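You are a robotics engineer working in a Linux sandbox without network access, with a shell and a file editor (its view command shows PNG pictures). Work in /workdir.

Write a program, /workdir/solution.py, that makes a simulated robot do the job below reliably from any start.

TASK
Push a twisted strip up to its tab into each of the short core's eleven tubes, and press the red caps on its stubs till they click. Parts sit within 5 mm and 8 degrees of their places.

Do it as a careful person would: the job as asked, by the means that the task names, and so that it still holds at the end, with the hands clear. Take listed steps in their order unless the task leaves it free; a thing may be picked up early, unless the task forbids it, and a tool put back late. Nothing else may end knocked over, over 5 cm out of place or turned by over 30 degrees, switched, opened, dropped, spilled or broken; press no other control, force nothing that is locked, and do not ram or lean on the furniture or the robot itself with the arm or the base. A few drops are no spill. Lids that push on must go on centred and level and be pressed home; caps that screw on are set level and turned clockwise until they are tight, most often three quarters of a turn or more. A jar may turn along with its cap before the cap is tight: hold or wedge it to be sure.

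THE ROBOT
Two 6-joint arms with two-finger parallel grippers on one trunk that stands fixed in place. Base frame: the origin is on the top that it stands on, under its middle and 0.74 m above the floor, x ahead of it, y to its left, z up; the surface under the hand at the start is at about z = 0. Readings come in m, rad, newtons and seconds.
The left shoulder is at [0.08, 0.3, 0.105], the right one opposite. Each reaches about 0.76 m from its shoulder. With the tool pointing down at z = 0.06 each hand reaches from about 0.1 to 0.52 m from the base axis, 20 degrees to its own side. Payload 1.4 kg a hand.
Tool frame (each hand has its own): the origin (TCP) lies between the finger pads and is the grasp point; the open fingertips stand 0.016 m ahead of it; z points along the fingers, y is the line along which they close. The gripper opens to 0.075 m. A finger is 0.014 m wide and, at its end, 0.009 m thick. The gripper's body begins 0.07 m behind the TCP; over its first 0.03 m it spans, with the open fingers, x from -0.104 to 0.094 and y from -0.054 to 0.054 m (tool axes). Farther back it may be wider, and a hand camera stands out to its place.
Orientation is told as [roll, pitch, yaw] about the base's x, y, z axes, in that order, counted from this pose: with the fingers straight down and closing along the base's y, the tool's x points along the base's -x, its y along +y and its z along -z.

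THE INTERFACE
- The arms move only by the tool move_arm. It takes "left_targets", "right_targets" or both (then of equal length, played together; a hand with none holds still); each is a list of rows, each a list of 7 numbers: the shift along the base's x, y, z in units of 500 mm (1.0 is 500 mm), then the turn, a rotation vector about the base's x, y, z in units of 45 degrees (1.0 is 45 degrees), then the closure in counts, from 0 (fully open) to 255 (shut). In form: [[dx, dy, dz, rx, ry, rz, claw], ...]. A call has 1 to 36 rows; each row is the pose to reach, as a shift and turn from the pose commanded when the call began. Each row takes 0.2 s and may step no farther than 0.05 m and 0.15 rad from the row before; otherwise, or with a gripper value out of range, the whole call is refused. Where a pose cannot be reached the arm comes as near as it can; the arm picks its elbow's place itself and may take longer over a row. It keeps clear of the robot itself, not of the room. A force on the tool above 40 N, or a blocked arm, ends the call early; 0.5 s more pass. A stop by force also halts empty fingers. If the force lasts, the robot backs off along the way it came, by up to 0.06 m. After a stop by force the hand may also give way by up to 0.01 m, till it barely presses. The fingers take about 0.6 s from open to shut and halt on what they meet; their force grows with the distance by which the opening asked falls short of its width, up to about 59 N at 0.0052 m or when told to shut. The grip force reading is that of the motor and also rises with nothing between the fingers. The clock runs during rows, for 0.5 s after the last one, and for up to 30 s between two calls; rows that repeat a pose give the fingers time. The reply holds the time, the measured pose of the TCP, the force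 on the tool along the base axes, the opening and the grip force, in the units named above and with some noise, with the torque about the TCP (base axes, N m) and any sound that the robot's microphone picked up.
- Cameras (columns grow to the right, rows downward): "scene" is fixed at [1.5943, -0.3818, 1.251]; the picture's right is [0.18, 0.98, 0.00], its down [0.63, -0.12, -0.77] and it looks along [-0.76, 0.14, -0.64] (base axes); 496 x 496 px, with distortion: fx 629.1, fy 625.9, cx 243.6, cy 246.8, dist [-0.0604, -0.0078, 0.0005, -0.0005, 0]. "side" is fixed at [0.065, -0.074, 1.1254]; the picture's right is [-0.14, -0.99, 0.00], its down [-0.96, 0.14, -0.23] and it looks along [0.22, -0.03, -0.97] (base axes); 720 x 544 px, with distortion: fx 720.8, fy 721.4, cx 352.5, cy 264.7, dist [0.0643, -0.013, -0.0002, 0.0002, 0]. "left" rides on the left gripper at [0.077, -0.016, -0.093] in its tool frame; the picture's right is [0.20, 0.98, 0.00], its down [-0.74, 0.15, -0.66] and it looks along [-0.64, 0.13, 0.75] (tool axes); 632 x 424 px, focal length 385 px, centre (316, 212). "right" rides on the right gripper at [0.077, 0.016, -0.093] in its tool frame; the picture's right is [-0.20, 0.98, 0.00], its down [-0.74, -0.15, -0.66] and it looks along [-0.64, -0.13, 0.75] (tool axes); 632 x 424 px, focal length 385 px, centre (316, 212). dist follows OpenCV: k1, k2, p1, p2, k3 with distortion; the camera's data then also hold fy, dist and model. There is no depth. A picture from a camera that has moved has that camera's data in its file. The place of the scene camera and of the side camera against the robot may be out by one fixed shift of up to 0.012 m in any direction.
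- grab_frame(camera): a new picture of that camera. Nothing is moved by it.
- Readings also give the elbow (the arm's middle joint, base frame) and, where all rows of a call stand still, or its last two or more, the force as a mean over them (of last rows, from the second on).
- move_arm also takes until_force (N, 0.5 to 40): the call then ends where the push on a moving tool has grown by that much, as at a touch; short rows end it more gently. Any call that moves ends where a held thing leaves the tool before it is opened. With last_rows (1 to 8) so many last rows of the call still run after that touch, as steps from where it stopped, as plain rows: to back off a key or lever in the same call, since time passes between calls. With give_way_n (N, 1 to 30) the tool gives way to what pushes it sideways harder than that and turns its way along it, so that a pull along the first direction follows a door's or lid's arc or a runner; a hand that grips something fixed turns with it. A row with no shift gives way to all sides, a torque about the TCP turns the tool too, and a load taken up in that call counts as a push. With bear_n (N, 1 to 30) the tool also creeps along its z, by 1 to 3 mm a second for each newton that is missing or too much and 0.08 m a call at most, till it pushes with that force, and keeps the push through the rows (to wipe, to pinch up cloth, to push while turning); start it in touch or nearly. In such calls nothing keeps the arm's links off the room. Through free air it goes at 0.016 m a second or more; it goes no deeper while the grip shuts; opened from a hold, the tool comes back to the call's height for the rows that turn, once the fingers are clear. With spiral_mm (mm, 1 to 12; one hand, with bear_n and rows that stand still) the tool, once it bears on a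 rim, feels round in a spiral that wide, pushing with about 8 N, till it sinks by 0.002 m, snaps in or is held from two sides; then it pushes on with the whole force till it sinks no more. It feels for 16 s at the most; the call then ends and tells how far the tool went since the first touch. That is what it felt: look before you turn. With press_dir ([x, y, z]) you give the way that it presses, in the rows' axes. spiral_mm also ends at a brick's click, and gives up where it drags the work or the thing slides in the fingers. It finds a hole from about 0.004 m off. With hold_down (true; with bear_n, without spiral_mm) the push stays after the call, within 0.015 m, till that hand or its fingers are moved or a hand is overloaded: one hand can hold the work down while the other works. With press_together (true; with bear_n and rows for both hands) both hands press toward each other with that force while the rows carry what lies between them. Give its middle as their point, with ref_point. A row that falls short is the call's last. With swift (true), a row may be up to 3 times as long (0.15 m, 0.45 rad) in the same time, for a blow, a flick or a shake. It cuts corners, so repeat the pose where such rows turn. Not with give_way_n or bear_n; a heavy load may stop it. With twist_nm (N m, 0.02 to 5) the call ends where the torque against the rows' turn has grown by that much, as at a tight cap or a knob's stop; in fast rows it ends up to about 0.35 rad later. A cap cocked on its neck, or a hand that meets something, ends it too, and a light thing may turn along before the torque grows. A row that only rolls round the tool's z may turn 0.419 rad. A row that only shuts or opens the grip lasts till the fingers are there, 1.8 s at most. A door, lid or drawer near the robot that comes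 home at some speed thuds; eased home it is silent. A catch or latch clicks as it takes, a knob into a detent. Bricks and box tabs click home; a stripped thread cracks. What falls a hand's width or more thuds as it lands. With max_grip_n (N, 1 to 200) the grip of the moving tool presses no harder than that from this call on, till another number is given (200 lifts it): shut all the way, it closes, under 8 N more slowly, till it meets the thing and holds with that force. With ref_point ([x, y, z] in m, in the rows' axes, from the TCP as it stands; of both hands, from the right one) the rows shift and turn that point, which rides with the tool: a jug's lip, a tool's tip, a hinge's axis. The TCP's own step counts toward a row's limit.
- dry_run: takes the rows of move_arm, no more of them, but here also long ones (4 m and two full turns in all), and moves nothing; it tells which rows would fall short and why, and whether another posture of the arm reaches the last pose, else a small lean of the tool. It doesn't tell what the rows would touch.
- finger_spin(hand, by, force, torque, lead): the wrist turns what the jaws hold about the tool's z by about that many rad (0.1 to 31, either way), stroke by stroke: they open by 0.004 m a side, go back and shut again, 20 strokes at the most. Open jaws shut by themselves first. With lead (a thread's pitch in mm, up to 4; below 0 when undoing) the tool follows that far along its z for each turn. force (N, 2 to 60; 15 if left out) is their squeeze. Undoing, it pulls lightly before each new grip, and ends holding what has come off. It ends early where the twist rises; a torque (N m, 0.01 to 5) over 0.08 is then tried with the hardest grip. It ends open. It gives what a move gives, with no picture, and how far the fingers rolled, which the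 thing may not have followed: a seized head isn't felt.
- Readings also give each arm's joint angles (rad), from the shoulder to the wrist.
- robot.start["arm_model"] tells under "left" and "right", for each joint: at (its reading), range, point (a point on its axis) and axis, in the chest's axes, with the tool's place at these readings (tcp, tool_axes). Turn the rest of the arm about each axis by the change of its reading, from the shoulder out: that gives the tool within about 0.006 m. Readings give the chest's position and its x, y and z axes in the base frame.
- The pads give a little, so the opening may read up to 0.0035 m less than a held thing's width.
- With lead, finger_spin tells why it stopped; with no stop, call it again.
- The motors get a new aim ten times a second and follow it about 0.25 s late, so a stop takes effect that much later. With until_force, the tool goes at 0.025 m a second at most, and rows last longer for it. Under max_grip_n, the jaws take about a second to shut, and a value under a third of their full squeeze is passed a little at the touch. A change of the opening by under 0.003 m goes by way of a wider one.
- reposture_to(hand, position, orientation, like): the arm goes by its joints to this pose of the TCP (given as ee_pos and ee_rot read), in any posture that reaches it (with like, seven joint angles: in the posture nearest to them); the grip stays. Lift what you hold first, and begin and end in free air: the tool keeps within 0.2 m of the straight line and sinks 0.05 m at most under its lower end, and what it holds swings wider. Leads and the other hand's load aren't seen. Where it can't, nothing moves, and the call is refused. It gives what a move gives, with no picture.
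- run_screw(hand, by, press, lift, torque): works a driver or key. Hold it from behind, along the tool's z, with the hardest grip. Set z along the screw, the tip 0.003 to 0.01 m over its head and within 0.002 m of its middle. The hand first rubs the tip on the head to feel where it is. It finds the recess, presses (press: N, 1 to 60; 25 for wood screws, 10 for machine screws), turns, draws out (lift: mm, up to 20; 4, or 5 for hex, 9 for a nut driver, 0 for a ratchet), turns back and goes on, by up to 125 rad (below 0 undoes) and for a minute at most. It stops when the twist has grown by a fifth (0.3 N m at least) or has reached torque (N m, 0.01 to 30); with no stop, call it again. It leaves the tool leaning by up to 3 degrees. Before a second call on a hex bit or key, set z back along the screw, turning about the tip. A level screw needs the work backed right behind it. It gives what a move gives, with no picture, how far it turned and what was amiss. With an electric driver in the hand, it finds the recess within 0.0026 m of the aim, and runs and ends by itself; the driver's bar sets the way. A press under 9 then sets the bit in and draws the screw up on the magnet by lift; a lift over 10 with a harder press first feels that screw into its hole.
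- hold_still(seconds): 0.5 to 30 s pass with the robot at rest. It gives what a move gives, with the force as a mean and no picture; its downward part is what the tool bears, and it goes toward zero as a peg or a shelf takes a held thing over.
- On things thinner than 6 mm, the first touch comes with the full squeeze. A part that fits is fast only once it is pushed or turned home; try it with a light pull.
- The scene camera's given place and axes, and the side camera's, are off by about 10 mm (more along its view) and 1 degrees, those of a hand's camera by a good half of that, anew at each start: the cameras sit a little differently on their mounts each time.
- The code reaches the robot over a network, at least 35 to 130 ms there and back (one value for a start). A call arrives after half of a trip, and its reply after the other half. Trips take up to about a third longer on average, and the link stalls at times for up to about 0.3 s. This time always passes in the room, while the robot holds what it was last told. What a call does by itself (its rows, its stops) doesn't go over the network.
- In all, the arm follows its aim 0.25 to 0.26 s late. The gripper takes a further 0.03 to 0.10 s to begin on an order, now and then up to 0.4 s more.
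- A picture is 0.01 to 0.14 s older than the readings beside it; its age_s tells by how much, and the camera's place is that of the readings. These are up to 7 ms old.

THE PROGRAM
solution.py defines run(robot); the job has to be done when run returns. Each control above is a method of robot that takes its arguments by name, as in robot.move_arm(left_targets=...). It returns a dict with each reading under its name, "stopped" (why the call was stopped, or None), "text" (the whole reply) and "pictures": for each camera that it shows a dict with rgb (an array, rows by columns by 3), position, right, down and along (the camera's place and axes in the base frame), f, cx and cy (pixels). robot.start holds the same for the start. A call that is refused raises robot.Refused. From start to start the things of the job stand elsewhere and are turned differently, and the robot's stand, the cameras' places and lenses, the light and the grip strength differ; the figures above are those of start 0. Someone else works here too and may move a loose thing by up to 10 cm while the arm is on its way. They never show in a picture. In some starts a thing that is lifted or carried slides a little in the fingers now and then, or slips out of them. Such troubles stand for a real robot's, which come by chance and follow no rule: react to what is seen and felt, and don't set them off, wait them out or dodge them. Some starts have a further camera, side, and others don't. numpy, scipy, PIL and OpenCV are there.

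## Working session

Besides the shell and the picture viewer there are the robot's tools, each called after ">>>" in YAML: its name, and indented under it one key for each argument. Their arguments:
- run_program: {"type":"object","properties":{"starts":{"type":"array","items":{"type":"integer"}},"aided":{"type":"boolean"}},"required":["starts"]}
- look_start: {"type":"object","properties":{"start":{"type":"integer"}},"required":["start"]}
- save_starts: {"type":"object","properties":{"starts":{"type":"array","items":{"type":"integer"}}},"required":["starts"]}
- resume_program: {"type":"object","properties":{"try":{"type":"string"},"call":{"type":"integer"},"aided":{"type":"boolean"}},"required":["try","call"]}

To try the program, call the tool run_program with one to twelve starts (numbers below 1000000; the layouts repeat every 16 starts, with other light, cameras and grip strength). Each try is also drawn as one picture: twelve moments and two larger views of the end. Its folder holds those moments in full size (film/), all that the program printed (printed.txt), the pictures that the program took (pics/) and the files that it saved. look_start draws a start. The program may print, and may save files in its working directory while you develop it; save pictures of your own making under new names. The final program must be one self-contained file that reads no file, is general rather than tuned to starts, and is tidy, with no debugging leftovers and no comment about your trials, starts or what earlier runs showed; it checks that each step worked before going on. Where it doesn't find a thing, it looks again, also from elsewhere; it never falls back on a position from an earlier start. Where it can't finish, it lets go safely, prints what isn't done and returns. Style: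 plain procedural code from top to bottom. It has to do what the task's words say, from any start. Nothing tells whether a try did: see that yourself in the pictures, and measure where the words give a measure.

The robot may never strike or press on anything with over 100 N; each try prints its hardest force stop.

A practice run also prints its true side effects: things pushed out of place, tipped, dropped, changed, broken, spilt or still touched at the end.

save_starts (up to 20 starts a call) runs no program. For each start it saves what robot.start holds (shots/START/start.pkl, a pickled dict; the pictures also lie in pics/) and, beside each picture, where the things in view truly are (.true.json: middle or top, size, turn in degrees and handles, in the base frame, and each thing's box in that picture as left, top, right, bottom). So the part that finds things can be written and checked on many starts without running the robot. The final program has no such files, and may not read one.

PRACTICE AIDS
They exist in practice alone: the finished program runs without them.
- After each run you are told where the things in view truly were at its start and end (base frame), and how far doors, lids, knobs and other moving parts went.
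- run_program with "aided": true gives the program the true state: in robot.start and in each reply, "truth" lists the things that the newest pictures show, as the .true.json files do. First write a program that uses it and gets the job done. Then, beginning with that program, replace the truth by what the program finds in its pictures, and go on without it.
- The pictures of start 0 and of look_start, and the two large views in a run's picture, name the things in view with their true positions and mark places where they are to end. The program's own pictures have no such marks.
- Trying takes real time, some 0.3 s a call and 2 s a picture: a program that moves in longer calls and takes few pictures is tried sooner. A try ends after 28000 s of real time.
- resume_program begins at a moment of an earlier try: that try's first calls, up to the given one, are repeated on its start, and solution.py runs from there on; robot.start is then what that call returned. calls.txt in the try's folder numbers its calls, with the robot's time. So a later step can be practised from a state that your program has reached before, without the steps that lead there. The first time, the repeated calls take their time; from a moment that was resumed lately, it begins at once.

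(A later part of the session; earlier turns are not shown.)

```bash
cd /workdir/dev; cat p7_strips.py
```

```text
# ---------------------------------------------------------------- taking parts up and laying them down
# The manners of taking a part: whether it goes straight to its place, and the fingers' margin from other parts.
MANNERS = (True, 0.003), (False, 0.003), (True, -0.002), (False, -0.002)
ROOMY, ASIDE = MANNERS[:2], MANNERS[1::2]


def holds(h):
    """Whether the shut fingers read otherwise than they do when empty."""
    opening, force = W["empty"][h]
    return opening_of(h) > opening + 0.0003 or W["reply"][h + "_grip_force"] > force + 4


def forget(parts, part):
    parts[:] = [p for p in parts if p is not part]


def close_up(h, part, shape, facing):
    """Look at a part from just above, if possible with the hand turned as it will take it."""
    X, view, around = apply(part["T"], shape), blank_view(h), obstacles(h)
    turn = heading(facing @ pose(DOWN))
    part.update(whole=False, support=0)
    for yaw, pitch, ahead, height in itertools.product((0, -20, 20), (0, 12), (0.05, 0.035), (0.075, 0.06, 0.09)):
        R = rot(EZ * (turn + yaw * DEG)) @ DOWN @ rot(-EY * pitch * DEG)
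        T = pose(R, part["T"][:3, 3] - R @ (-ahead, 0, height))
        q = ik(h, T)
        if (in_range(q) and shown(view, T, X, around[1][:0]).all()
                and np.all(clearances(h, q, FULL_OPENING, around)[:2] > 0.012) and travel(h, q, FULL_OPENING)):
            view = look_round(h)
            dbg("close", part["whole"], part.get("support"), part["T"][:3, 3], heading(part["T"]) / DEG, roll_of(part["T"]) / DEG, show=(view, dbg_parts()))  #DBG
            break
    if not part["whole"]:
        view = scan(h, X, distances=(0.18, 0.26), lowest=40 if by_the_mouths(X).any() else 55)
        dbg("scan", part["whole"], part.get("support"), part["T"][:3, 3], heading(part["T"]) / DEG, roll_of(part["T"]) / DEG, show=(view, dbg_parts()))  #DBG


def is_clear(h, tool, up, opening, around, margins):
    """Whether the hand can come down to a grasp, shut and rise again."""
    qs = [ik(h, shifted(tool, d)) for d in (0 * up, 0.015 * up, 0.04 * up, 0.04 * up + 0.04 * EZ)]
    checks = zip(qs + qs[:1], [opening] * 4 + [opening / 3])
    return (all(in_range(q, 0.06) for q in qs)
            and all(np.all(clearances(h, q, o, around)[:2] > margins) for q, o in checks)
            and all(is_allowed(h, q, opening) for q in qs[::3]))


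def pick(h, grasp, lift):
    """Take a part as planned, `lift` higher than the map has it, and raise it. True if it was taken."""
    tool, up = shifted(grasp["tool"], lift * EZ), grasp["up"]
    if not travel(h, ik(h, shifted(tool, 0.04 * (up + EZ))), grasp["opening"]):
        return False
    if not move(h, shifted(tool, 0.04 * up)) and set_down(h, tool, up, 0.001):
        dbg("at grasp", gap(tool, tool_pose(h)) * SC)  #DBG
        set_jaws(h, 0)
        dbg("shut", opening_of(h), W["reply"][h + "_grip_force"], holds(h), gap(tool, tool_pose(h)) * SC)  #DBG
        if holds(h):
            grasp["grip"] = grasp["taken"] = grasp["grips"][int(opening_of(h) > 0.012)]
            W["held"][h] = grasp
            raised = shifted(tool, grasp.get("out", 0.04 * up))
            play(h, line(h, tool, raised, 0.012) + line(h, raised, shifted(raised, 0.04 * EZ), 0.02))
            return True
        set_jaws(h, grasp["opening"])
    move(h, shifted(tool, 0.05 * up), 0.015)
    return False


def let_go(h, wider=0.02):
    """Open by degrees, so that the fingers steady the part as it settles, and rise."""
    W["held"][h], T = None, fk(h, commanded(h))
    steps = np.arange(0.004, wider + 0.001, 0.004)
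    rise = 0.5 * abs(T[2, 1]) * steps
    play(h, [ik(h, shifted(T, z * EZ)) for z in rise], opening_of(h) + steps, contact=True)
    for z in (0.06, 0.035):
        if in_range(ik(h, shifted(T, z * EZ)), 0):
            move(h, shifted(T, z * EZ), 0.015)
            break


def lay_down(h, place, parts):
    """Carry what is held to a place on the mat and leave it there. True if it got there."""
    tool, T = place
    if not (travel(h, ik(h, shifted(tool, 0.06 * EZ))) and set_down(h, tool, EZ, 0.003, 0.013) and holds(h)):
        return False
    dbg("laid", T[:3, 3], heading(T) / DEG, roll_of(T) / DEG, opening_of(h))  #DBG
    parts.append({"T": T, "support": 0, "whole": False, "fails": W["held"][h]["fails"]})
    let_go(h)
    return True


def free_spots(shape, around):
    """Poses on the mat before the core where a part would lie in the clear, the roomiest first."""
    x, y, yaw = W["random"].uniform((0.12, -0.45, -2.2), (core_pose()[0, 3], 0.45, 2.2), (900, 3)).T
    spots = [pose(rot(EZ * a), (u, v, 0.012)) for u, v, a in zip(x, y, yaw)]
    X = np.array([apply(S, shape) for S in spots])
    fixed = np.minimum.reduce([fixed_distance(np.vstack(X)), tab_distance(np.vstack(X)), body_distance(np.vstack(X)) / 2])
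    room = np.minimum(around[0].query(X)[0], fixed.reshape(len(X), -1))
    cost = 0.25 * abs(yaw) + 0.3 * abs(y) - 20 * np.minimum(room.min(1), 0.04) - 10 * np.minimum(room[:, 0], 0.06)
    cost += crowding(np.vstack(X), endangered()).reshape(len(X), -1).min(1) < 0.06
    return (spots[k] for k in np.argsort(cost) if room[k].min() > 0.02 and X[k, :, 0].min() > 0.09
            and on_mat(spots[k][:3, 3]) and not by_the_mouths(X[k]).any())


def by_the_mouths(X):
    """Which points would be hard to get at once the tabs stand out over them."""
    Y = apply(inv(core_pose()), X)
    return (Y[:, 0] > -0.045) & (Y[:, 0] < 0.01) & (abs(Y[:, 1]) < 0.165)


def endangered():
    """The points of loose parts that lie by the mouths."""
    parts = [(cap, CAP_SHAPE) for cap in W["caps"]] + [(strip, SPINE) for strip in W["strips"]]
    X = np.vstack([np.zeros((0, 3))] + [apply(part["T"], shape) for part, shape in parts])
    return X[by_the_mouths(X)]


def crowding(X, Y):
    """How far points X are from points Y by the mouths; lengthwise counts little, as a hand there leans back."""
    return np.min(cdist(X * (0.25, 1, 1), Y * (0.25, 1, 1)), 1, initial=1)


def resting(h, tool, grasp, around):
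    """The tool's pose, at the height that holds its part just over the mat; None if there's no room for it."""
    if not in_range(ik(h, tool)):
        return None
    lowest = apply(tool, np.vstack([apply(grasp["grip"], grasp["shape"]), hand_balls(h, 0.024)[:, :3]]))[:, 2].min()
    tool = shifted(tool, -lowest * EZ)
    qs = [ik(h, shifted(tool, z * EZ)) for z in (0, 0.012, 0.07)]
    free = all(in_range(q, 0.08) and np.all(clearances(h, q, opening, around)[:2] > (-0.001, 0.004))
               and not near_body(h, q, opening) for q, opening in zip(qs, (0.024, 0.045, 0.045)))
    return tool if free else None


# ---------------------------------------------------------------- grasps on strips

TAB_GRIP, READY = -0.063, TIP - SHOULDER + 0.014


def upright(T):
    return unit(EZ - T[:3, 0] * T[2, 0])


def roll_of(T):
    """The tab's lean from upright, about the strip's length."""
    return wrap(np.arctan2(np.cross(upright(T), T[:3, 2]) @ T[:3, 0], upright(T) @ T[:3, 2]), np.pi)


def rolled(T, angle):
    return nudge(T, (0, 0, 0, angle, 0, 0))


def lean(grip):
    """How far a held strip is rolled from having its tab along the fingers."""
    return np.arctan2(-grip[2, 1], -grip[2, 2])


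def holding(T, grip):
    """The tool's pose that brings a held strip's axis onto T's, with the fingers along T's z."""
    return T @ inv(rolled(grip, -lean(grip)))


def hand_over(T, x, depth, tilt=0.0, pitch=0.0, way=1):
    """The tool astride a strip at x, its fingertips `depth` past the axis.

    It tilts about the strip and pitches along it; with way 1 its camera is on the tab's side.
    """
    along = way * T[:3, 0]
    up = rot(T[:3, 0] * tilt) @ upright(T)
    R = np.c_[-along, np.cross(up, along), -up] @ rot(-EY * pitch)
    return pose(R, apply(T, (x, 0, 0)) - depth * up - R @ (0.001, 0, FINGER_TIP))


def grasp_choices(T, direct):
    """Grasps on the tab's faces, on its edges or on a neck: cost, x, tilt, pitch, way, opening, least depth."""
    for tilt, pitch, way in itertools.product(np.arange(-40, 41, 8) * DEG, np.array([15, 25, 5, 35, -3]) * DEG,
                                              (1,) if direct else (1, -1)):
        rest, cost = wrap(roll_of(T) - tilt, np.pi), abs(pitch - 17 * DEG) + abs(tilt)
        across, high = 2 * HALF_TAB * abs(np.sin(rest)), HALF_TAB * np.cos(rest)
        if abs(rest) < 50 * DEG:
            yield cost + 3 * rest ** 2, TAB_GRIP, tilt, pitch, way, across + 0.014, 0.001
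        if abs(rest) > 66 * DEG and (pitch > 10 * DEG or not direct):
            yield cost + 1.3 + 100 * high, TAB_GRIP, tilt, pitch, way, across + 0.011, high + 0.002
        necks = TWIST_START + HALF_TURN * (rest / np.pi % 1 + np.arange(3))
        for x, opening, depth in itertools.product(() if direct else necks, (0.027, 0.02), (0.007, 0.003)):
            if TWIST_START + 0.006 < x < 0.052:
                yield cost + 6.5 + 5 * abs(x) - 55 * opening - 250 * depth, x, tilt, pitch, way, opening, depth


def strip_grasps(h, T, direct, around, margin, variety=0.0):
    """Clear grasps within reach, the best first; the direct ones suit a tube as they are.

    The jaws turn a tab till its faces lie on them, unless they catch it by its edges. On its faces they
    go less deep, and farther back the more upright they are, lest their sloping backs bite on the twist.
    """
    choices = sorted(grasp_choices(T, direct), key=lambda c: c[0] + variety * W["random"].random())
    for _, x, tilt, pitch, way, opening, least in choices:
        up = rot(T[:3, 0] * tilt) @ upright(T)
        flat = x == TAB_GRIP and way == 1 and least < 0.0015
        margins = (-0.001 if x == TAB_GRIP and least > 0.0015 else min(0.001, margin / 2), margin)
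        for depth in np.arange(0.005 if flat else 0.007, least - 0.0005, -0.002):
            tool = hand_over(T, x - 0.003 * (flat and pitch < 10 * DEG), depth, tilt, pitch, way)
            if not in_range(ik(h, tool), 0.06):
                break
            if is_clear(h, tool, up, opening, around, margins):
                grip = inv(tool) @ T
                turned = rolled(grip, -wrap(lean(grip), np.pi)) if x == TAB_GRIP else grip
                yield {"tool": tool, "up": up, "opening": opening, "shape": STRIP_SHAPE,
                       "info": (float(round(x, 3)), round(tilt / DEG), round(pitch / DEG), way, float(round(depth, 3)), float(round(opening, 3)), round(wrap(lean(grip), np.pi) / DEG)),  #DBG
                       "grip": turned if least < 0.0015 else grip, "grips": (turned, grip)}
                break


def in_tube(tube, short):
    """A strip's pose in line with a tube, tab upright, this far short of home."""
    return core_pose() @ pose(p=MOUTHS[tube] - (SHOULDER + short) * EX)


def squaring_pose(h, tube, short, roll=0.0):
    """The tool on a tab's end, leaning back so far that it can push the tab home, or as far as there's room."""
    tools = [hand_over(in_tube(tube, short), TAB_END + 0.004, 0.005, roll, pitch * DEG) for pitch in range(36, 15, -5)]
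    return next((T for T in tools if is_roomy(h, T, 0.004)), tools[0])


def checking_pose(tube, yaw):
    return hand_over(in_tube(tube, 0) @ pose(rot(EZ * yaw), TAB_END * EX), -0.025, -0.045, pitch=12 * DEG)


def seating_way(h, tube):
    return [squaring_pose(h, tube, 0), squaring_pose(h, tube, 0.03), checking_pose(tube, -38 * DEG * SIDE[h])]


def is_roomy(h, tool, margin):
    """Whether the arm takes a pose with some range to spare and with its camera clear of its own shoulder."""
    q = ik(h, tool)
    return in_range(q, 0.1) and min(camera_room(h, q), camera_room(h, q - offsets(h))) > margin


def hand_roll(h, tube, grip):
    """How far the hand must lean aside to fill a tube with this grip; None if it can't do it."""
    if SIDE[h] * in_tube(tube, 0)[1, 3] < -0.09 or not all(is_roomy(h, T, -0.006) for T in seating_way(h, tube)):
        return None
    cramped = abs(wrap(lean(grip), np.pi)) > 45 * DEG and W["filled"][np.clip(tube + int(SIDE[h]), 0, TUBES - 1)]
    rolls = np.array([0] if cramped else [0, 12, 24]) * DEG * SIDE[h]
    for margin, roll in itertools.product((0.006, 0, -0.005), rolls):
        ends = [holding(rolled(in_tube(tube, short), roll), grip) for short in (READY + 0.005, 0.015)]
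        if all(is_roomy(h, tool, margin) for tool in ends):
            return roll
    return None


def can_insert(h, tube):
    """Whether the arm can fill a tube with one of the usual grips."""
    grips = [inv(hand_over(np.eye(4), TAB_GRIP, 0.004, pitch=pitch * DEG)) for pitch in (15, -3)]
    return any(hand_roll(h, tube, grip) is not None for grip in grips)


def direct_grasp(h, T, tube, around, margin, variety=0.0):
    """The best grasp with which an arm can take a strip straight to a tube, or None."""
    grasps = strip_grasps(h, T, True, around, margin, variety)
    return next((grasp for grasp in grasps if hand_roll(h, tube, grasp["grip"]) is not None), None)


def strip_place(h, grasp, tube, around):
    """Where to lay a strip so that it can be taken to a tube, however it settles: the tool's pose and the strip's."""
    takers, places = [arm for arm in HANDS if can_insert(arm, tube)], [(1, None)]
    for S in free_spots(SPINE * 1.15, around):
        able = [arm for arm in takers if in_range(ik(arm, hand_over(S, TAB_GRIP, 0, pitch=15 * DEG)), 0.25)]
        tool = resting(h, holding(S, grasp["grip"]), grasp, around) if able else None
        if tool is None:
            continue
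        lies = [rolled(nudge(S, (0, 0, -0.003, 0, 0, yaw)), roll * DEG)
                for yaw, roll in ((0.2, 50), (-0.2, -50), (0.2, -75), (-0.2, 75))]
        count = max(sum(direct_grasp(arm, L, tube, around, 0.008) is not None for L in lies) for arm in able)
        places.append((count, (tool, shifted(tool @ grasp["grip"], -0.002 * EZ))))
        if count == len(lies) or len(places) > 25:
            break
    return max(places, key=lambda place: place[0])[1]


def strip_plan(h, strip, tube, direct, margin):
    """A grasp that brings the strip to the tube, or else one with a place to lay it down; or None."""
    around, variety = obstacles(h, [strip]), max(strip["fails"] - 1.3, 0)
    if direct:
        return direct_grasp(h, strip["T"], tube, around, margin, variety) if can_insert(h, tube) else None
    for grasp in itertools.islice(strip_grasps(h, strip["T"], False, around, margin, variety), 5):
        place = strip_place(h, grasp, tube, around)
        if place:
            return dict(grasp, place=place)
    return None


def burdened(strip):
    """Whether another strip lies across this one."""
    mine = apply(strip["T"], SPINE)
    for other in W["strips"]:
        d = apply(other["T"], SPINE)[:, None] - mine
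        if other is not strip and np.any((np.hypot(d[..., 0], d[..., 1]) < 0.012) & (d[..., 2] > 0.005)):
            return True
    return False


def in_the_way(strip, tube):
    X = apply(inv(in_tube(tube, 0)) @ strip["T"], STRIP_SHAPE)
    return np.any((X[:, 0] > -0.25) & (X[:, 0] < SHOULDER) & (abs(X[:, 1]) < 0.025) & (X[:, 2] > -0.018))


def outer_side():
    """The side on which the core ends nearer a shoulder; its tubes are the hardest to fill, so they come first."""
    return 1 if core_pose()[1, 3] > -0.03 else -1


def next_tube():
    return int(np.flatnonzero(~W["filled"])[::outer_side()][0])


def choose_strip(strips, tube, manners):
    """The strip, arm and grasp to go on with. What is in the way comes first, what needs no restaging next."""
    jobs = []
    for strip, h, (direct, margin) in itertools.product(strips, HANDS, manners):
        y = strip["T"][1, 3]
        cost = (not direct) + 1.2 * strip["fails"] + 2.5 * burdened(strip) + 1.5 * (margin < 0)
        cost += 0.2 * (not strip["whole"]) + 0.1 * (y * SIDE[h] < 0) - 0.5 * y * outer_side()
        cost -= 4 * in_the_way(strip, tube) + 2 * by_the_mouths(apply(strip["T"], SPINE)).any()
        if y * SIDE[h] > -0.25 and strip["fails"] < 8:
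            jobs.append((cost, strip, h, direct, margin))
    for _, strip, h, direct, margin in sorted(jobs, key=lambda job: job[0]):
        grasp = strip_plan(h, strip, tube, direct, margin)
        if grasp:
            return strip, h, grasp
    return None
```

```bash
cd /workdir/dev; cat p5_move.py
```

```text
# ---------------------------------------------------------------- clearance

LINK_BALLS = 13


@functools.lru_cache(256)
def hand_balls(h, opening):
    """Balls (x, y, z, radius with margin) in the tool frame that fill the fingers and the hand."""
    balls = []
    for t in (0, 0.08, 0.17, 0.28, 0.4, 0.55, 0.75, 1):
        back, thick, z = -0.006 - 0.091 * t, 0.003 + 0.026 * t, FINGER_TIP - (FINGER_TIP + 0.058) * t
        for x in np.linspace(back, 0.008, 3 + int(5 * t)):
            balls += [(x, side * (opening / 2 + y), z, 0.008 * t) for side in (1, -1) for y in (0, thick)]
    balls += [(x, y, -0.083, 0.022) for x in np.linspace(-0.088, 0, 5) for y in np.linspace(-0.04, 0.04, 4)]
    balls += [(-0.044, 0, -0.12, 0.04), (0.01, 0, -0.12, 0.028), (0.05, 0, -0.12, 0.028),
              (0.09, -0.018 * SIDE[h], -0.115, 0.034)]
    return np.array(balls)


def arm_balls(h, q, opening):
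    """The same in the room, with what the hand holds and, last, the links from the upper arm on."""
    T, (shoulder, elbow, wrist, centre) = arm_chain(h, q)
    hand = hand_balls(h, opening)
    held = W["held"][h]
    if held is not None:
        hand = np.vstack([hand, np.c_[apply(held["grip"], held["shape"]), np.zeros(len(held["shape"]))]])
    outward = -rot(EZ * q[0]) @ rot(EY * q[1:4].sum()) @ EX
    links = [(*p, 0.045) for p in np.r_[np.linspace(shoulder, elbow, 6)[2:], np.linspace(elbow, wrist, 6)]]
    links += [(*centre, 0.06), (*(centre + 0.055 * outward), 0.05), (*(wrist + 0.03 * outward), 0.06)]
    return np.vstack([np.c_[apply(T, hand[:, :3]), hand[:, 3]], links])


def body_distance(X):
    """From the robot's column and from its arms' feet and bases."""
    aside = abs(abs(X[:, 1]) - 0.3)
    feet = np.maximum(np.hypot(X[:, 0] - 0.055, aside) - 0.066, X[:, 2] - 0.135)
    bases = np.maximum.reduce([X[:, 0] - 0.1, aside - 0.107, X[:, 2] - 0.06])
    return np.minimum.reduce([np.hypot(X[:, 0], X[:, 1]) - 0.08, feet, bases])


def fixed_distance(X):
    """From the core, the racks, the leaflet, the wall and the robot's body."""
    Y = apply(inv(core_pose()), X) + EZ * TUBE_Z
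    d = np.maximum(FIXTURES[..., 0].T[..., None] - Y.T[:, None], Y.T[:, None] - FIXTURES[..., 1].T[..., None])
    fixtures = np.sqrt(np.sum(np.maximum(d, 0) ** 2, 0)) + np.minimum(d.max(0), 0)
    leaflet = np.maximum.reduce([(0.165 - Y[:, 0]) * 0.82 + Y[:, 2] * 0.57, abs(Y[:, 1]) - 0.25, Y[:, 2] - 0.28])
    return np.minimum.reduce([fixtures.min(0), leaflet, WALL - Y[:, 1], body_distance(X)])


def tab_distance(X):
    """From the tabs that stand out of the tubes."""
    Y = apply(inv(core_pose()), X)
    across = np.min(abs(Y[:, 1:2] - MOUTHS[W["filled"], 1]), 1, initial=1)
    d = np.c_[abs(Y[:, 0]) - (SHOULDER - TAB_END), across - 0.003, abs(Y[:, 2] + 0.0015) - HALF_TAB]
    return np.linalg.norm(np.maximum(d, 0), axis=1) + np.minimum(d.max(1), 0)


def obstacles(h, ignore=()):
    """What arm h must keep clear of beside the fixtures: loose parts and the other arm."""
    points = [np.array([[9.0, 9.0, 9.0]])]
    for parts, shape in ((W["strips"], STRIP_SHAPE), (W["caps"], CAP_SHAPE)):
        points += [apply(part["T"], shape) for part in parts if not any(part is p for p in ignore)]
    return cKDTree(np.vstack(points)), big(arm_balls(OTHER[h], joints(OTHER[h]), opening_of(OTHER[h])))


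def big(balls):
    """The large balls and a fourth of the small ones."""
    return balls[(balls[:, 3] > 0.004) | (np.arange(len(balls)) % 4 == 0)]


def clearances(h, q, opening, around):
    """The arm's least distances from the table, fixtures, tabs and itself, from parts and from the other arm."""
    balls, (parts, other) = arm_balls(h, q, opening), around
    X, r = balls[:, :3], balls[:, 3]
    arms = cdist(X, other[:, :3]) - r[:, None] - other[:, 3]
    fixed = np.minimum.reduce([fixed_distance(X), tab_distance(X), X[:, 2]])
    upper_arm = np.linspace(*arm_chain(h, q)[1][:2], 12)
    hand = len(hand_balls(h, opening))
    own = [np.min(cdist(X[:hand], upper_arm[4:]).min(1) - r[:hand]) - 0.044, camera_room(h, q) + 0.004,
           np.min(cdist(X[hand:-LINK_BALLS], upper_arm), initial=1) - 0.055]
    return np.array([min(np.min(fixed - r), *own), np.min(parts.query(X)[0] - r), arms.min()])


def camera_room(h, q):
    """How much nearer the hand's camera may come to its own shoulder and upper arm."""
    T, (shoulder, elbow, *_) = arm_chain(h, q)
    d = np.linalg.norm(np.linspace(shoulder, elbow, 27) - apply(T, (0.068, -0.02 * SIDE[h], -0.106)), axis=1)
    return min(d[0] - 0.08, d.min() - 0.067)


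def near_body(h, q, opening):
    """Whether the hand, as it is commanded, comes so near the robot's body that the robot may hold it back."""
    balls = hand_balls(h, opening)
    return np.min(body_distance(apply(fk(h, q - offsets(h)), balls[:, :3])) - balls[:, 3]) < 0.02


def in_range(q, margin=0.03):
    return q is not None and np.all(q > Q_LOW + margin) and np.all(q < Q_HIGH - margin) and q[2] > 0.55


# ---------------------------------------------------------------- moving

def call(control, **arguments):
    W["reply"] = getattr(W["robot"], control)(**arguments)
    return W["reply"]


def joints(h):
    return ik(h, read_pose(h)) + offsets(h)


def tool_pose(h):
    return fk(h, joints(h))


def opening_of(h):
    return W["reply"][h + "_opening"]


def row(h, q, claw):
    """A posture as a row of move_arm.

    Rows count from the measured pose, so that repeating a goal corrects the arm's lag;
    after a move in contact they count from the pose that was commanded.
    """
    start, aim = read_pose(h) if W["aim"][h] is None else W["aim"][h], fk(h, q - offsets(h))
    return [*(2 * (aim - start)[:3, 3]), *(rotvec(aim[:3, :3] @ start[:3, :3].T) / (45 * DEG)), claw]


def claw_for(opening):
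    return float(np.clip(255 * (1 - opening / FULL_OPENING), 0, 255))


def is_allowed(h, q, opening):
    """Whether the robot would take a posture; near its body it is asked."""
    if not near_body(h, q, opening):
        return True
    answer = W["robot"].dry_run(**{h + "_targets": [row(h, q, claw_for(opening))]})["text"]
    return not ("robot's body" in answer and "no clear posture" in answer)


def play(h, path, opening=None, contact=False, **options):
    """Run the arm through joint angles. Returns why it ended early, or None."""
    if any(q is None for q in path) or len(path) > 36:
        return "out of reach"
    rows = []
    for q, width in zip(path, np.broadcast_to(opening, len(path))):
        if width is not None:
            W["claw"][h] = claw_for(width)
        rows.append(row(h, q, W["claw"][h]))
    try:
        reply = call("move_arm", **{h + "_targets": rows}, **options)
    except W["robot"].Refused as refusal:
        dbg("REFUSED", refusal)  #DBG
        return str(refusal)
    trouble = reply["stopped"] or ("out of reach" if "out of reach" in reply["text"] else None)
    W["aim"][h] = fk(h, path[-1] - offsets(h)) if contact and not trouble else None
    return trouble


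def commanded(h):
    return joints(h) if W["aim"][h] is None else ik(h, W["aim"][h]) + offsets(h)


def line(h, A, B, step):
    """Joint angles along the straight way between two tool poses."""
    d = gap(A, B)
    n = int(max(np.linalg.norm(d[:3]) / step, np.linalg.norm(d[3:]) / (4 * step))) + 1
    return [ik(h, nudge(A, d * k / n)) for k in range(1, n + 1)]


def move(h, T, step=0.025, rest=0, **options):
    """Move the tool straight to a pose."""
    path = line(h, fk(h, commanded(h)), T, step)
    return play(h, path + path[-1:] * rest, **options)


def settle(h, T, within=0.0008):
    """Take out the arm's lag; a turn counts by what it does a strip's length away."""
    for _ in range(3):
        d = gap(tool_pose(h), T)
        if max(np.linalg.norm(d[:3]), 0.1 * np.linalg.norm(d[3:])) < within:
            break
        move(h, T)


def set_down(h, T, up, press, short=0.008):
    """Come down to a pose along `up`. If something is met a little short of it, stay there without pressing."""
    above = shifted(T, 0.015 * up)
    if move(h, above, 0.015):
        return False
    settle(h, above, 0.0012)
    move(h, shifted(T, -press * up), 0.004, contact=True, until_force=28)
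    miss = (tool_pose(h) - T)[:3, 3]
    high, aside = miss @ up, miss - (miss @ up) * up
    dbg("down", high * 1000, aside * 1000, W["reply"][h + "_wrist_force"])  #DBG
    if high > short or np.linalg.norm(aside) > 0.75 * short:
        return False
    return not move(h, shifted(T, (high + 0.0005) * up - aside), contact=True)


def set_jaws(h, opening, **options):
    return play(h, [commanded(h)] * 2, opening, **options)


def sweep(h, a, b):
    """Joint angles from a to b, in steps that fit a row."""
    n = int(max(abs(b - a).max() / 0.11, 1))
    while True:
        path = np.linspace(a, b, n + 1)
        poses = [fk(h, q) for q in path]
        steps = np.array([gap(A, B) for A, B in zip(poses, poses[1:])])
        if np.linalg.norm(steps[:, :3], axis=1).max() < 0.042 and np.linalg.norm(steps[:, 3:], axis=1).max() < 0.135:
            return list(path[1:])
        n += 1 + n // 6


def route(h, goal):
    """A free way to the goal, by one more posture if need be; None if none is found."""
    around, start = obstacles(h), commanded(h)
    ends = np.minimum(*(clearances(h, q, opening_of(h), around) for q in (start, goal)))
    margins = np.minimum(ends - 0.002, (0.02, 0.02, 0.025))
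    vias = [(start + goal) / 2, REST]
    vias += list((start + goal) / 2 + (0, -0.2, -0.1, 0, 0, 0)
                 + W["random"].normal(size=(150, 6)) * (0.3, 0.25, 0.3, 0.3, 0.3, 0.3))
    for via in sorted(vias, key=lambda q: np.linalg.norm(q - start) + np.linalg.norm(q - goal)):
        if in_range(via) and np.all(clearances(h, via, opening_of(h), around) > margins):
            path = sweep(h, start, via) + sweep(h, via, goal)
            if all(np.all(clearances(h, q, opening_of(h), around) > margins) for q in path):
                return path
    return None


def travel(h, goal, opening=None, make_way=True):
    """Go to a posture through free air; the other arm makes way if it must. True on arrival."""
    if not in_range(goal, 0):
        return False
    if make_way and clearances(h, goal, FULL_OPENING, obstacles(h))[2] < 0.02:
        park(OTHER[h])
    path = route(h, goal)
    if path is None and make_way and park(OTHER[h]):
        path = route(h, goal)
    if path is None:
        return False
    path.append(goal)
    return not any(play(h, path[k:k + 36], opening) for k in range(0, len(path), 36))


def make_room(h, way):
    """Park the other arm if it is near any of these tool poses."""
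    around = obstacles(h)
    if any(q is not None and clearances(h, q, FULL_OPENING, around)[2] < 0.015 for q in (ik(h, T) for T in way)):
        park(OTHER[h])


def park(h):
    return abs(joints(h) - REST).max() > 0.05 and travel(h, REST, make_way=False)


# ---------------------------------------------------------------- looking

def look(h):
    """Take a picture with this hand's camera; what either arm hides is masked."""
    picture = W["robot"].grab_frame(camera=h)["pictures"][h]
    view = make_view(h, picture, opening_of(h))
    hidden = np.zeros(view["grey"].shape, np.uint8)
    for part in hand_parts(opening_of(OTHER[h])):
        cover(view, hidden, apply(tool_pose(OTHER[h]), part))
    for *p, r in arm_balls(OTHER[h], joints(OTHER[h]), 0):
        depth = apply(inv(view["T"]), p)[2]
        if r > 0.025 and depth > r:
            centre = np.round(project(view, p)).astype(int).tolist()
            cv2.circle(hidden, centre, int(0.9 * r * view["f"] / depth), 1, -1)
    view["free"] *= 1 - cv2.dilate(hidden, np.ones((5, 5)))
    return view


def blank_view(h):
    """A view in the tool's frame with the fingers' mask, to judge what a pose would show."""
    view = {"T": mount(h), "f": 385.0, "centre": np.array([316.0, 212.0])}
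    hidden = np.ones((424, 632), np.uint8)
    hidden[1:-1, 1:-1] = 0
    for part in hand_parts(FULL_OPENING):
        cover(view, hidden, part)
    view["free"] = 1 - cv2.dilate(hidden, np.ones((31, 31))).astype(np.float32)
    return view


def shown(view, T, X, blockers):
    """Which points the camera would see with the tool at T, past some balls."""
    Y = apply(inv(T), X)
    seen = (sample(view["free"], project(view, Y)) > 0.99) & (apply(inv(view["T"]), Y)[:, 2] > 0.05)
    eye = apply(T, view["T"][:3, 3])
    rays, centres = X - eye, blockers[:, :3] - eye
    t = np.clip(rays @ centres.T / np.sum(rays ** 2, 1)[:, None], 0, 1)
    return seen & np.all(np.linalg.norm(t[..., None] * rays[:, None] - centres, axis=2) > blockers[:, 3] + 0.003, 1)


def viewpoints(h, X, weights, eyes, penalties=0.0, way=None):
    """Free postures that show points X from one of the given eyes, the best first.

    The other arm is reckoned with only if its way is given, as tool poses; else it can make room.
    """
    view, (parts, other), rng, now = blank_view(h), obstacles(h), W["random"], joints(h)
    middle = np.average(X, 0, weights)
    options = []
    for eye, penalty in zip(eyes, np.broadcast_to(penalties, len(eyes))):
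        ahead = unit(middle - eye)
        right = unit(np.cross(ahead, (0.01, 0.002, 1)))
        aimed = np.c_[right, np.cross(ahead, right), ahead]
        for turn in np.arange(12) * 30 * DEG + rng.uniform(0, 30 * DEG):
            off_centre = rot((rng.uniform(-0.4, 0), rng.uniform(-0.2, 0.2), 0))
            T = pose(aimed @ rot(EZ * turn) @ off_centre, eye) @ inv(view["T"])
            q = ik(h, T) if T[2, 3] > 0.04 else None
            if in_range(q, 0.06):
                share = np.average(shown(view, T, X, other if way else other[:0]), 0, weights)
                options.append((penalty - share + 0.015 * np.linalg.norm(q - now), q))
    other = np.vstack([other] + [big(arm_balls(OTHER[h], ik(OTHER[h], T), 0.02)) for T in way or ()])
    for _, q in sorted(options, key=lambda o: o[0]):
        if np.all(clearances(h, q, FULL_OPENING, (parts, other)) > (0.02, 0.02, 0.025 if way else -9)):
            yield q


def eyes_round(point, distances, bearings, elevations, count=60):
    """Random places round a point, within ranges of distance, bearing and elevation (degrees)."""
    d, b, e = (W["random"].uniform(*sorted(span), count) for span in (distances, bearings, elevations))
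    return point + d[:, None] * np.c_[np.cos(e * DEG) * np.cos(b * DEG), np.cos(e * DEG) * np.sin(b * DEG),
                                      np.sin(e * DEG)]


def go_to_see(h, X, eyes, weights=None, penalties=0.0, way=None):
    """Bring an empty hand to the best viewpoint that it can get to. True on arrival."""
    options = itertools.islice(viewpoints(h, X, weights, eyes, penalties, way), 4)
    return any(travel(h, q, FULL_OPENING, make_way=not way) for q in options)
```

```bash
cd /workdir/dev; cat p9_caps.py p9_main.py
```

```text
# ---------------------------------------------------------------- caps on stubs

CAP_PITCHES, CAP_YAWS = np.arange(0, 41, 10) * DEG, np.arange(-180, 180, 15) * DEG


def cap_grasp(T, pitch, yaw, opening, short=0.0):
    """A grasp on a standing cap, with the fingertips `short` of its middle on the side to which the hand leans."""
    S = pose(rot(EZ * yaw), T[:3, 3])
    tool = hand_over(S, -short * np.sign(pitch), 0.002, pitch=pitch)
    return {"tool": tool, "up": EZ, "opening": opening, "shape": CAP_SHAPE, "pitch": pitch,
            "info": (round(pitch / DEG), round(yaw / DEG), opening, short),  #DBG
            "grip": inv(tool) @ S, "grips": (inv(tool) @ S,) * 2}


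def cap_grasps(h, T, around, margin, pitches, variety=0.0):
    """Clear grasps from above, the best first."""
    def cost(pitch, yaw, opening):
        return 3 * abs(pitch - 0.15) + abs(wrap(yaw - natural)) / 2 - 40 * opening + variety * W["random"].random()

    natural = np.arctan2(T[1, 3] - 0.3 * SIDE[h], T[0, 3] - 0.06) / 2
    for choice in sorted(itertools.product(pitches, CAP_YAWS, (0.046, 0.036)), key=lambda c: cost(*c)):
        grasp = cap_grasp(T, *choice)
        if is_clear(h, grasp["tool"], EZ, grasp["opening"], around, (max(margin, 0.001), margin)):
            yield grasp


def low_grasps(h, T, around):
    """Clear grasps that come in aslant to a cap by the mouths, and draw it out from under the tabs."""
    for short, pitch, yaw in itertools.product((0, 0.004), np.array([40, -30, -38, -20]) * DEG, CAP_YAWS):
        grasp = cap_grasp(T, pitch, yaw, 0.036, short)
        grasp.update(up=-grasp["tool"][:3, 2], out=0.005 * EZ - 0.025 * core_pose()[:3, 0])
        if (is_clear(h, grasp["tool"], grasp["up"], 0.036, around, (0.001, 0.004))
                and is_clear(h, shifted(grasp["tool"], grasp["out"]), EZ, 0.024, around, (0.001, 0.004))):
            yield grasp


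def over_stub(stub, height, yaw=0.0):
    """A cap's pose with its rim this high over a stub's top."""
    return core_pose() @ pose(rot(EZ * yaw), (*STUBS[stub], STUB_TOP + CAP_HEIGHT / 2 + height - TUBE_Z))


def stub_yaw(h, stub, grip):
    """How to turn the hand to bring a cap onto a stub; None if it can't."""
    around = obstacles(h)
    for yaw in sorted(np.arange(-60, 61, 10) * DEG, key=abs):
        qs = [ik(h, over_stub(stub, height, yaw) @ inv(grip)) for height in (0.04, 0.01, -0.02)]
        if all(in_range(q, 0.1) for q in qs) and np.all(clearances(h, qs[1], 0.04, around)[:2] > (0.002, 0.012)):
            return yaw
    return None


def stub_pitches(h, stub):
    """The pitches of the hand with which an arm can bring a cap onto a stub, or onto none in particular."""
    return [pitch for pitch in CAP_PITCHES
            if stub is None or stub_yaw(h, stub, inv(hand_over(np.eye(4), 0, 0.002, pitch=pitch))) is not None]


def cap_place(h, grasp, stub, around):
    """Where to stand a cap so that it can be taken to the stub from there: the tool's pose and the cap's."""
    pitches = {arm: stub_pitches(arm, stub) for arm in HANDS}
    for S in itertools.islice(free_spots(CAP_SHAPE * 1.6, around), 150):
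        tool = resting(h, S @ inv(grasp["grip"]), grasp, around)
        if tool is not None and any(next(cap_grasps(arm, S, around, 0.008, pitches[arm]), None) for arm in HANDS):
            return tool, tool @ grasp["grip"]
    return None


def cap_plan(h, cap, stub, direct, margin):
    """A grasp that brings the cap to the stub, or else one with a place to stand it; or None."""
    T, around, variety = cap["T"], obstacles(h, [cap]), max(cap["fails"] - 1.3, 0) / 2
    if direct:
        return None if stub is None else next(cap_grasps(h, T, around, margin, stub_pitches(h, stub), variety), None)
    low = low_grasps(h, T, around) if margin < 0 and by_the_mouths(apply(T, CAP_SHAPE)).any() else ()
    for grasp in itertools.chain(itertools.islice(cap_grasps(h, T, around, margin, CAP_PITCHES, variety), 3),
                                 itertools.islice(low, 4)):
        place = cap_place(h, grasp, stub, around)
        if place:
            return dict(grasp, place=place)
    return None


def choose_cap(caps, stub, manners):
    """The cap, arm and grasp to go on with. With no stub given, the cap is only to be stood elsewhere."""
    jobs = []
    for cap, h, (direct, margin) in itertools.product(caps, HANDS, manners):
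        y = cap["T"][1, 3]
        cost = (not direct) + 1.2 * cap["fails"] + 1.5 * (margin < 0) + 0.5 * (not cap["whole"]) - y * SIDE[h]
        if cap["fails"] < 8:
            jobs.append((cost + (0 if stub is None else abs(y - over_stub(stub, 0)[1, 3])), cap, h, direct, margin))
    for _, cap, h, direct, margin in sorted(jobs, key=lambda job: job[0]):
        grasp = cap_plan(h, cap, stub, direct, margin)
        if grasp:
            return cap, h, grasp
    return None


def fallen_pose(h, cap):
    """Look at a cap from above and, if it is on its side, from one end.

    Returns its pose, with z toward the closed end; None if it stands or isn't made out.
    """
    X = apply(cap["T"], CAP_SHAPE)
    view = scan(h, X, distances=(0.15, 0.22)) or scan(h, X, distances=(0.18, 0.3))
    spot = cap["T"][:3, 3]
    if view is None or cap["whole"]:
        return None
    (T, on_end), (S, on_side) = fit_cap([view], pose(p=spot), 0.005, 0.005), fit_lying_cap(view, spot)
    dbg("fallen", on_end, on_side, unevenness(view, T), S[:3, 3], S[:3, 2], true_caps(), show=(view, [(T if on_end > on_side else S, measure_cap)]))  #DBG
    if on_end > max(0.72, on_side - 0.15):
        return pose(DOWN, spot) if unevenness(view, T) > HOLLOW else None
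    S = pose(S[:3, :3], spot + 0.0025 * EZ)
    for end in sorted((S, S @ pose(DOWN)), key=lambda E: E[0, 2]) if on_side > 0.7 else ():
        bearing = np.arctan2(end[1, 2], end[0, 2]) / DEG
        if go_to_see(h, apply(S, CAP_SHAPE), eyes_round(spot, (0.15, 0.22), (bearing - 20, bearing + 20), (35, 55))):
            view = look(h)
            seen, agree = fit_cap([view], end, 0.003, 0.003, 5)
            dbg("end", agree, unevenness(view, seen), gap(end, seen) * SC, show=(view, [(seen, measure_cap)]))  #DBG
            if agree > 0.6:
                return end @ pose(DOWN) if unevenness(view, seen) > HOLLOW else end
    return None


def turning_grasps(h, cap, T):
    """Grasps on a cap that has fallen over, each with a place where it is set down nearer upright.

    The hand leans one way to take it and the other way to let go; failing that, it only moves the cap.
    """
    around = obstacles(h, [cap])
    yaws = [np.arctan2(T[1, 2], T[0, 2])] if T[2, 2] > -0.5 else np.arange(0, 360, 30) * DEG
    leans = np.array([(-30, 38), (-22, 34), (5, 5)]) * DEG
    for pitches, depth, yaw, way in itertools.product(leans, (0.007, 0.005), yaws, (1, -1)):
        first, last = pitches[::way]
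        tool = hand_over(pose(rot(EZ * yaw), T[:3, 3]), 0, depth, pitch=first, way=way)
        if is_clear(h, tool, EZ, 0.042, around, (0.001, 0.001)):
            grasp = {"tool": tool, "up": EZ, "opening": 0.042, "shape": CAP_SHAPE, "grip": inv(tool) @ T,
                     "info": (round(first / DEG), round(last / DEG), round(yaw / DEG), way, depth),  #DBG
                     "grips": (inv(tool) @ T,) * 2, "fails": cap["fails"] / 2, "gain": pitches[1] - pitches[0]}
            for S in itertools.islice(free_spots(CAP_SHAPE * 2.5, around), 150):
                down = resting(h, hand_over(S, 0, 0, pitch=last), grasp, around)
                if down is not None:
                    yield dict(grasp, place=(down, pose(p=(down @ grasp["grip"])[:3, 3])))
                    break


def turn_cap(eye, cap):
    """If a cap has fallen over, turn it toward upright."""
    T = fallen_pose(eye, cap)
    if T is None:
        return
    jobs = [(h, grasp) for h in HANDS for grasp in itertools.islice(turning_grasps(h, cap, T), 3)]
    for h, grasp in sorted(jobs, key=lambda job: -job[1]["gain"] - 0.1 * (job[0] == eye)):
        dbg("turn", h, grasp["info"], grasp["place"][1][:3, 3])  #DBG
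        if travel(h, ik(h, shifted(grasp["tool"], 0.08 * EZ)), grasp["opening"]):
            if pick(h, grasp, cap["lift"]):
                forget(W["caps"], cap)
                if not lay_down(h, grasp["place"], W["caps"]):
                    give_up_cap(h)
            return


def give_up_cap(h):
    give_up_hold(h, W["caps"], lambda held, around: cap_place(h, held, None, around))


def measure_held_cap(h, stub):
    """Measure the held cap against its stub with both hands' cameras. False if that fails."""
    held, tool = W["held"][h], tool_pose(h)
    beside, own = look(OTHER[h]), look(h)
    views = [beside, own] if sight_core(beside) else [own]
    own["T"] = tool @ mount(h)
    seen = tool @ held["grip"]  #DBG
    sight_stub(own, stub)
    T, agree = fit_cap([own], own["T"] @ inv(mount(h)) @ held["grip"], 0.003, 0.003)
    T, both = fit_cap(views, T, 0.003, 0.003)
    dbg("cap grip", len(views), W["dbg"], agree, both, gap(seen, T) * SC, true_caps(), show=(own, [(T, measure_cap)]))  #DBG
    dbg("cap side", np.linalg.norm((beside["T"] - T)[:3, 3]), show=(beside, [(T, measure_cap)]))  #DBG
    if max(agree, both) < 0.5:
        return False
    held["grip"] = inv(tool) @ T
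    return True


def cap_height(h):
    """How far the held cap's rim is over the stubs' tops."""
    return (tool_pose(h) @ W["held"][h]["grip"])[2, 3] - over_stub(0, 0)[2, 3]


def clicked():
    return "snap" in W["reply"]["text"]


def start_cap(h, stub, yaw):
    """Bring the held cap down over the stub. True once it has sunk onto it."""
    def at(height):
        return over_stub(stub, height, yaw) @ inv(W["held"][h]["grip"])

    if not travel(h, ik(h, at(0.04))):
        return False
    for tries in range(5):
        if tries % 2 == 0:
            subject = np.vstack([apply(over_stub(stub, z), CAP_SHAPE[:12:2]) for z in (0.015, -0.015)])
            watch(h, subject, over_stub(stub, 0)[:3, 3], [at(z) for z in (0.05, 0.015, -0.02)])
        move(h, at(0.015), 0.012)
        settle(h, at(0.015))
        if not holds(h):
            return False
        if not measure_held_cap(h, stub):
            continue
        for height in (0.009, 0.006, 0.004, 0.0025):
            move(h, at(height))
        dbg("over", (tool_pose(h) - at(0))[:3, 3] * 1000)  #DBG
        move(h, at(-0.009), 0.003, contact=True)
        dbg("sunk", (tool_pose(h) - at(0))[:3, 3] * 1000, W["reply"][h + "_wrist_force"])  #DBG
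        if cap_height(h) > -0.005 and tries:
            play(h, [commanded(h)] * 2, bear_n=12, spiral_mm=6, press_dir=[0, 0, -1])
        if cap_height(h) < -0.005:
            return True
        move(h, shifted(tool_pose(h), 0.008 * EZ), 0.004)
    move(h, at(0.04), 0.012)
    return False


def press_down(h, home):
    """Press straight down on a cap, harder by degrees, till it clicks; then ease off. True if it clicked."""
    heard = clicked()
    for beyond in (0.008, 0.013, 0.018):
        if heard or move(h, shifted(home, -beyond * EZ), 0.003, contact=True):
            break
        heard = clicked()
        dbg("press", heard, (tool_pose(h) - home)[:3, 3] * 1000, W["reply"][h + "_wrist_force"])  #DBG
    heard = heard or clicked()
    move(h, tool_pose(h), contact=True)
    return heard


def check_cap(h, stub):
    """Look at a stub. Returns how far its cap is above home, or None if it has none."""
    home = over_stub(stub, COLLAR_TOP - STUB_TOP)
    X = np.vstack([apply(home, CAP_SHAPE[::2]), apply(core_pose(), core_marks())])
    for _ in range(3):
        if go_to_see(h, X, eyes_round(home[:3, 3], (0.17, 0.26), (150, 210), (30, 45))):
            view = look(h)
            if sight_core(view):
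                T, agree = fit_cap([view], home, 0.0005, 0.006)
                dbg("cap seen", agree, gap(home, T) * SC, true_caps(), show=(view, [(T, measure_cap)]))  #DBG
                if agree > 0.5:
                    return gap(home, T)[2]
    return None


def press_cap(h, stub):
    """Press the held cap onto a stub. True if it has left the hand that way."""
    yaw, pitch = stub_yaw(h, stub, W["held"][h]["grip"]), W["held"][h]["pitch"]
    if yaw is None or not start_cap(h, stub, yaw):
        return False
    home = over_stub(stub, COLLAR_TOP - STUB_TOP, yaw)
    heard = press_down(h, home @ inv(W["held"][h]["grip"]))
    let_go(h, 0.016)
    on_top = hand_over(home, 0.007 * np.cos(pitch), -CAP_HEIGHT / 2 - 0.007 * np.sin(pitch), pitch=pitch)
    for presses in range(3):
        proud = check_cap(h, stub)
        W["capped"][stub] = proud is not None or heard
        W["clicked"][stub] = heard if proud is None else proud < 0.002 and (heard or presses > 0)
        if W["clicked"][stub] or proud is None or not travel(h, ik(h, shifted(on_top, 0.03 * EZ)), 0):
            break
        settle(h, shifted(on_top, 0.02 * EZ))
        heard = press_down(h, on_top)
        move(h, shifted(on_top, 0.04 * EZ), 0.015)
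    return True


def cap_step(caps, stub, manners=MANNERS):
    """Put one of these caps on the stub, or stand it somewhere better. False if none can be had."""
    job = choose_cap(caps, stub, manners)
    if job is None:
        return False
    cap, h, grasp = job
    dbg("chose", "cap", stub, h, cap["T"][:3, 3], "place" in grasp)  #DBG
    grasp = take(h, cap, W["caps"], CAP_SHAPE, grasp, lambda h, c, *how: cap_plan(h, c, stub, *how), manners)
    if grasp and not (lay_down(h, grasp["place"], W["caps"]) if "place" in grasp else press_cap(h, stub)):
        give_up_cap(h)
    elif not grasp and cap["support"] and not cap["whole"]:
        turn_cap(h, cap)
    return True


# ---------------------------------------------------------------- the job

def feel_empty_fingers():
    still = [[0, 0, 0, 0, 0, 0, 255]] * 4
    reply = call("move_arm", left_targets=still, right_targets=still)
    W["empty"] = {h: (reply[h + "_opening"], reply[h + "_grip_force"]) for h in HANDS}
    dbg("empty", W["empty"])  #DBG


def find_everything():
    places = [np.array([0.34, y, TUBE_Z]) for y in (0, 0.12, -0.12)]
    for h in HANDS:
        if not (find_core(h, places) and calibrate(h)):
            return False
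        dbg("found", W["cal"][24:], offsets(h) / DEG)  #DBG
        places = [core_pose()[:3, 3]]
    survey(mat_points())
    dbg_map()  #DBG
    return True


def attempt(step, *arguments):
    """Run one step of the job. If it breaks off, empty the hands so that the next can begin."""
    try:
        return step(*arguments)
    except (ArithmeticError, TypeError, ValueError) as error:
        print("A step broke off:", error, traceback.format_exc()[-700:])  #DBG
        print("A step broke off:", error)
    for h in HANDS:
        if W["held"][h] is not None:
            (give_up_cap if W["held"][h]["shape"] is CAP_SHAPE else give_up_strip)(h)
    return True


def clearing_step(tube):
    """Take away a part that the tabs would shut in, or a strip that crowds one. False if there is none to be had.

    The strips go before a cap that needs a tight grasp, and not into a tube that is over such a part.
    """
    caps = [cap for cap in W["caps"] if by_the_mouths(apply(cap["T"], CAP_SHAPE)).any()]
    X = endangered()
    strips = [strip for strip in W["strips"]
              if crowding(apply(strip["T"], SPINE), X).min() < (0.055 if strip["fails"] < 0.5 else 0.001)]
    over = np.any(abs(apply(inv(in_tube(tube, 0)), X)[:, 1]) < 0.06)
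    return cap_step(caps, None, ROOMY) or strip_step(strips, tube, ASIDE if over else MANNERS) or cap_step(caps, None)


def crowding_caps():
    return [cap for cap in W["caps"]
            if any(cdist(apply(strip["T"], SPINE), cap["T"][None, :3, 3]).min() < 0.06 for strip in W["strips"])]


def fill_tubes():
    """Fill the tubes in turn. Caps are moved if the tabs would shut them in, or if they bar the last strips."""
    surveys, missing = 0, 0
    for _ in range(90):
        checkpoint()  #DBG
        if W["filled"].all() or surveys > 3:
            break
        if parts_missing() > missing:
            survey(mat_points()[by_the_mouths(mat_points())])
            dbg("missing", missing, parts_missing())  #DBG
        missing = parts_missing()
        if not (attempt(clearing_step, next_tube()) or attempt(strip_step, W["strips"], next_tube())
                or surveys and attempt(cap_step, crowding_caps(), None)):
            surveys += 1
            survey(mat_points())
            dbg_map()  #DBG


def inspect_tabs():
    """Look at every tab and seat again those that have shifted, till they and their neighbours are right."""
    doubtful = W["filled"].copy()
    for _ in range(3 * TUBES):
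        if not doubtful.any():
            break
        checkpoint()  #DBG
        tube = int(np.argmax(doubtful))
        h = max(HANDS, key=lambda arm: can_insert(arm, tube) + SIDE[arm] * in_tube(tube, 0)[1, 3])
        make_room(h, seating_way(h, tube))
        short, roll, sure = check_tab(h, tube)
        W["seated"][tube], doubtful[tube] = sure and short < 0.0035 and abs(roll) < 5.5 * DEG, False
        if not W["seated"][tube]:
            seat(h, tube, short, roll)
            doubtful |= W["filled"] & (abs(np.arange(TUBES) - tube) == 1)


def cap_stubs():
    surveys = 0
    for _ in range(30):
        checkpoint()  #DBG
        if all(W["capped"]) or surveys > 2:
            break
        if not any(attempt(cap_step, W["caps"], stub) for stub, done in enumerate(W["capped"]) if not done):
            surveys += 1
            survey(mat_points())


def report():
    for tube in np.flatnonzero(~W["seated"]):
        print(f"Not done: tube {tube + 1} from the left", "is not seated." if W["filled"][tube] else "has no strip.")
    for stub, side in enumerate(HANDS):
        if not W["clicked"][stub]:
            print(f"Not done: the {side} stub", "has a cap that isn't home." if W["capped"][stub] else "has no cap.")


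def work():
    for _ in range(3):
        fill_tubes()
        filled = W["filled"].copy()
        attempt(inspect_tabs)
        if np.array_equal(filled, W["filled"]):
            break
    cap_stubs()
    attempt(inspect_tabs)


def run(robot):
    W.update(robot=robot, reply=robot.start, random=np.random.default_rng(0), strips=[], caps=[],
             filled=np.zeros(TUBES, bool), seated=np.zeros(TUBES, bool), capped=[False, False], clicked=[False, False],
             claw=dict.fromkeys(HANDS, 0), aim=dict.fromkeys(HANDS), held=dict.fromkeys(HANDS))
    start_calibration(robot.start)
    feel_empty_fingers()
    for h in HANDS:
        park(h)
    if find_everything():
        work()
    else:
        print("Not done: the core was not found.")
    for h in HANDS:
        park(h)
    report()
```

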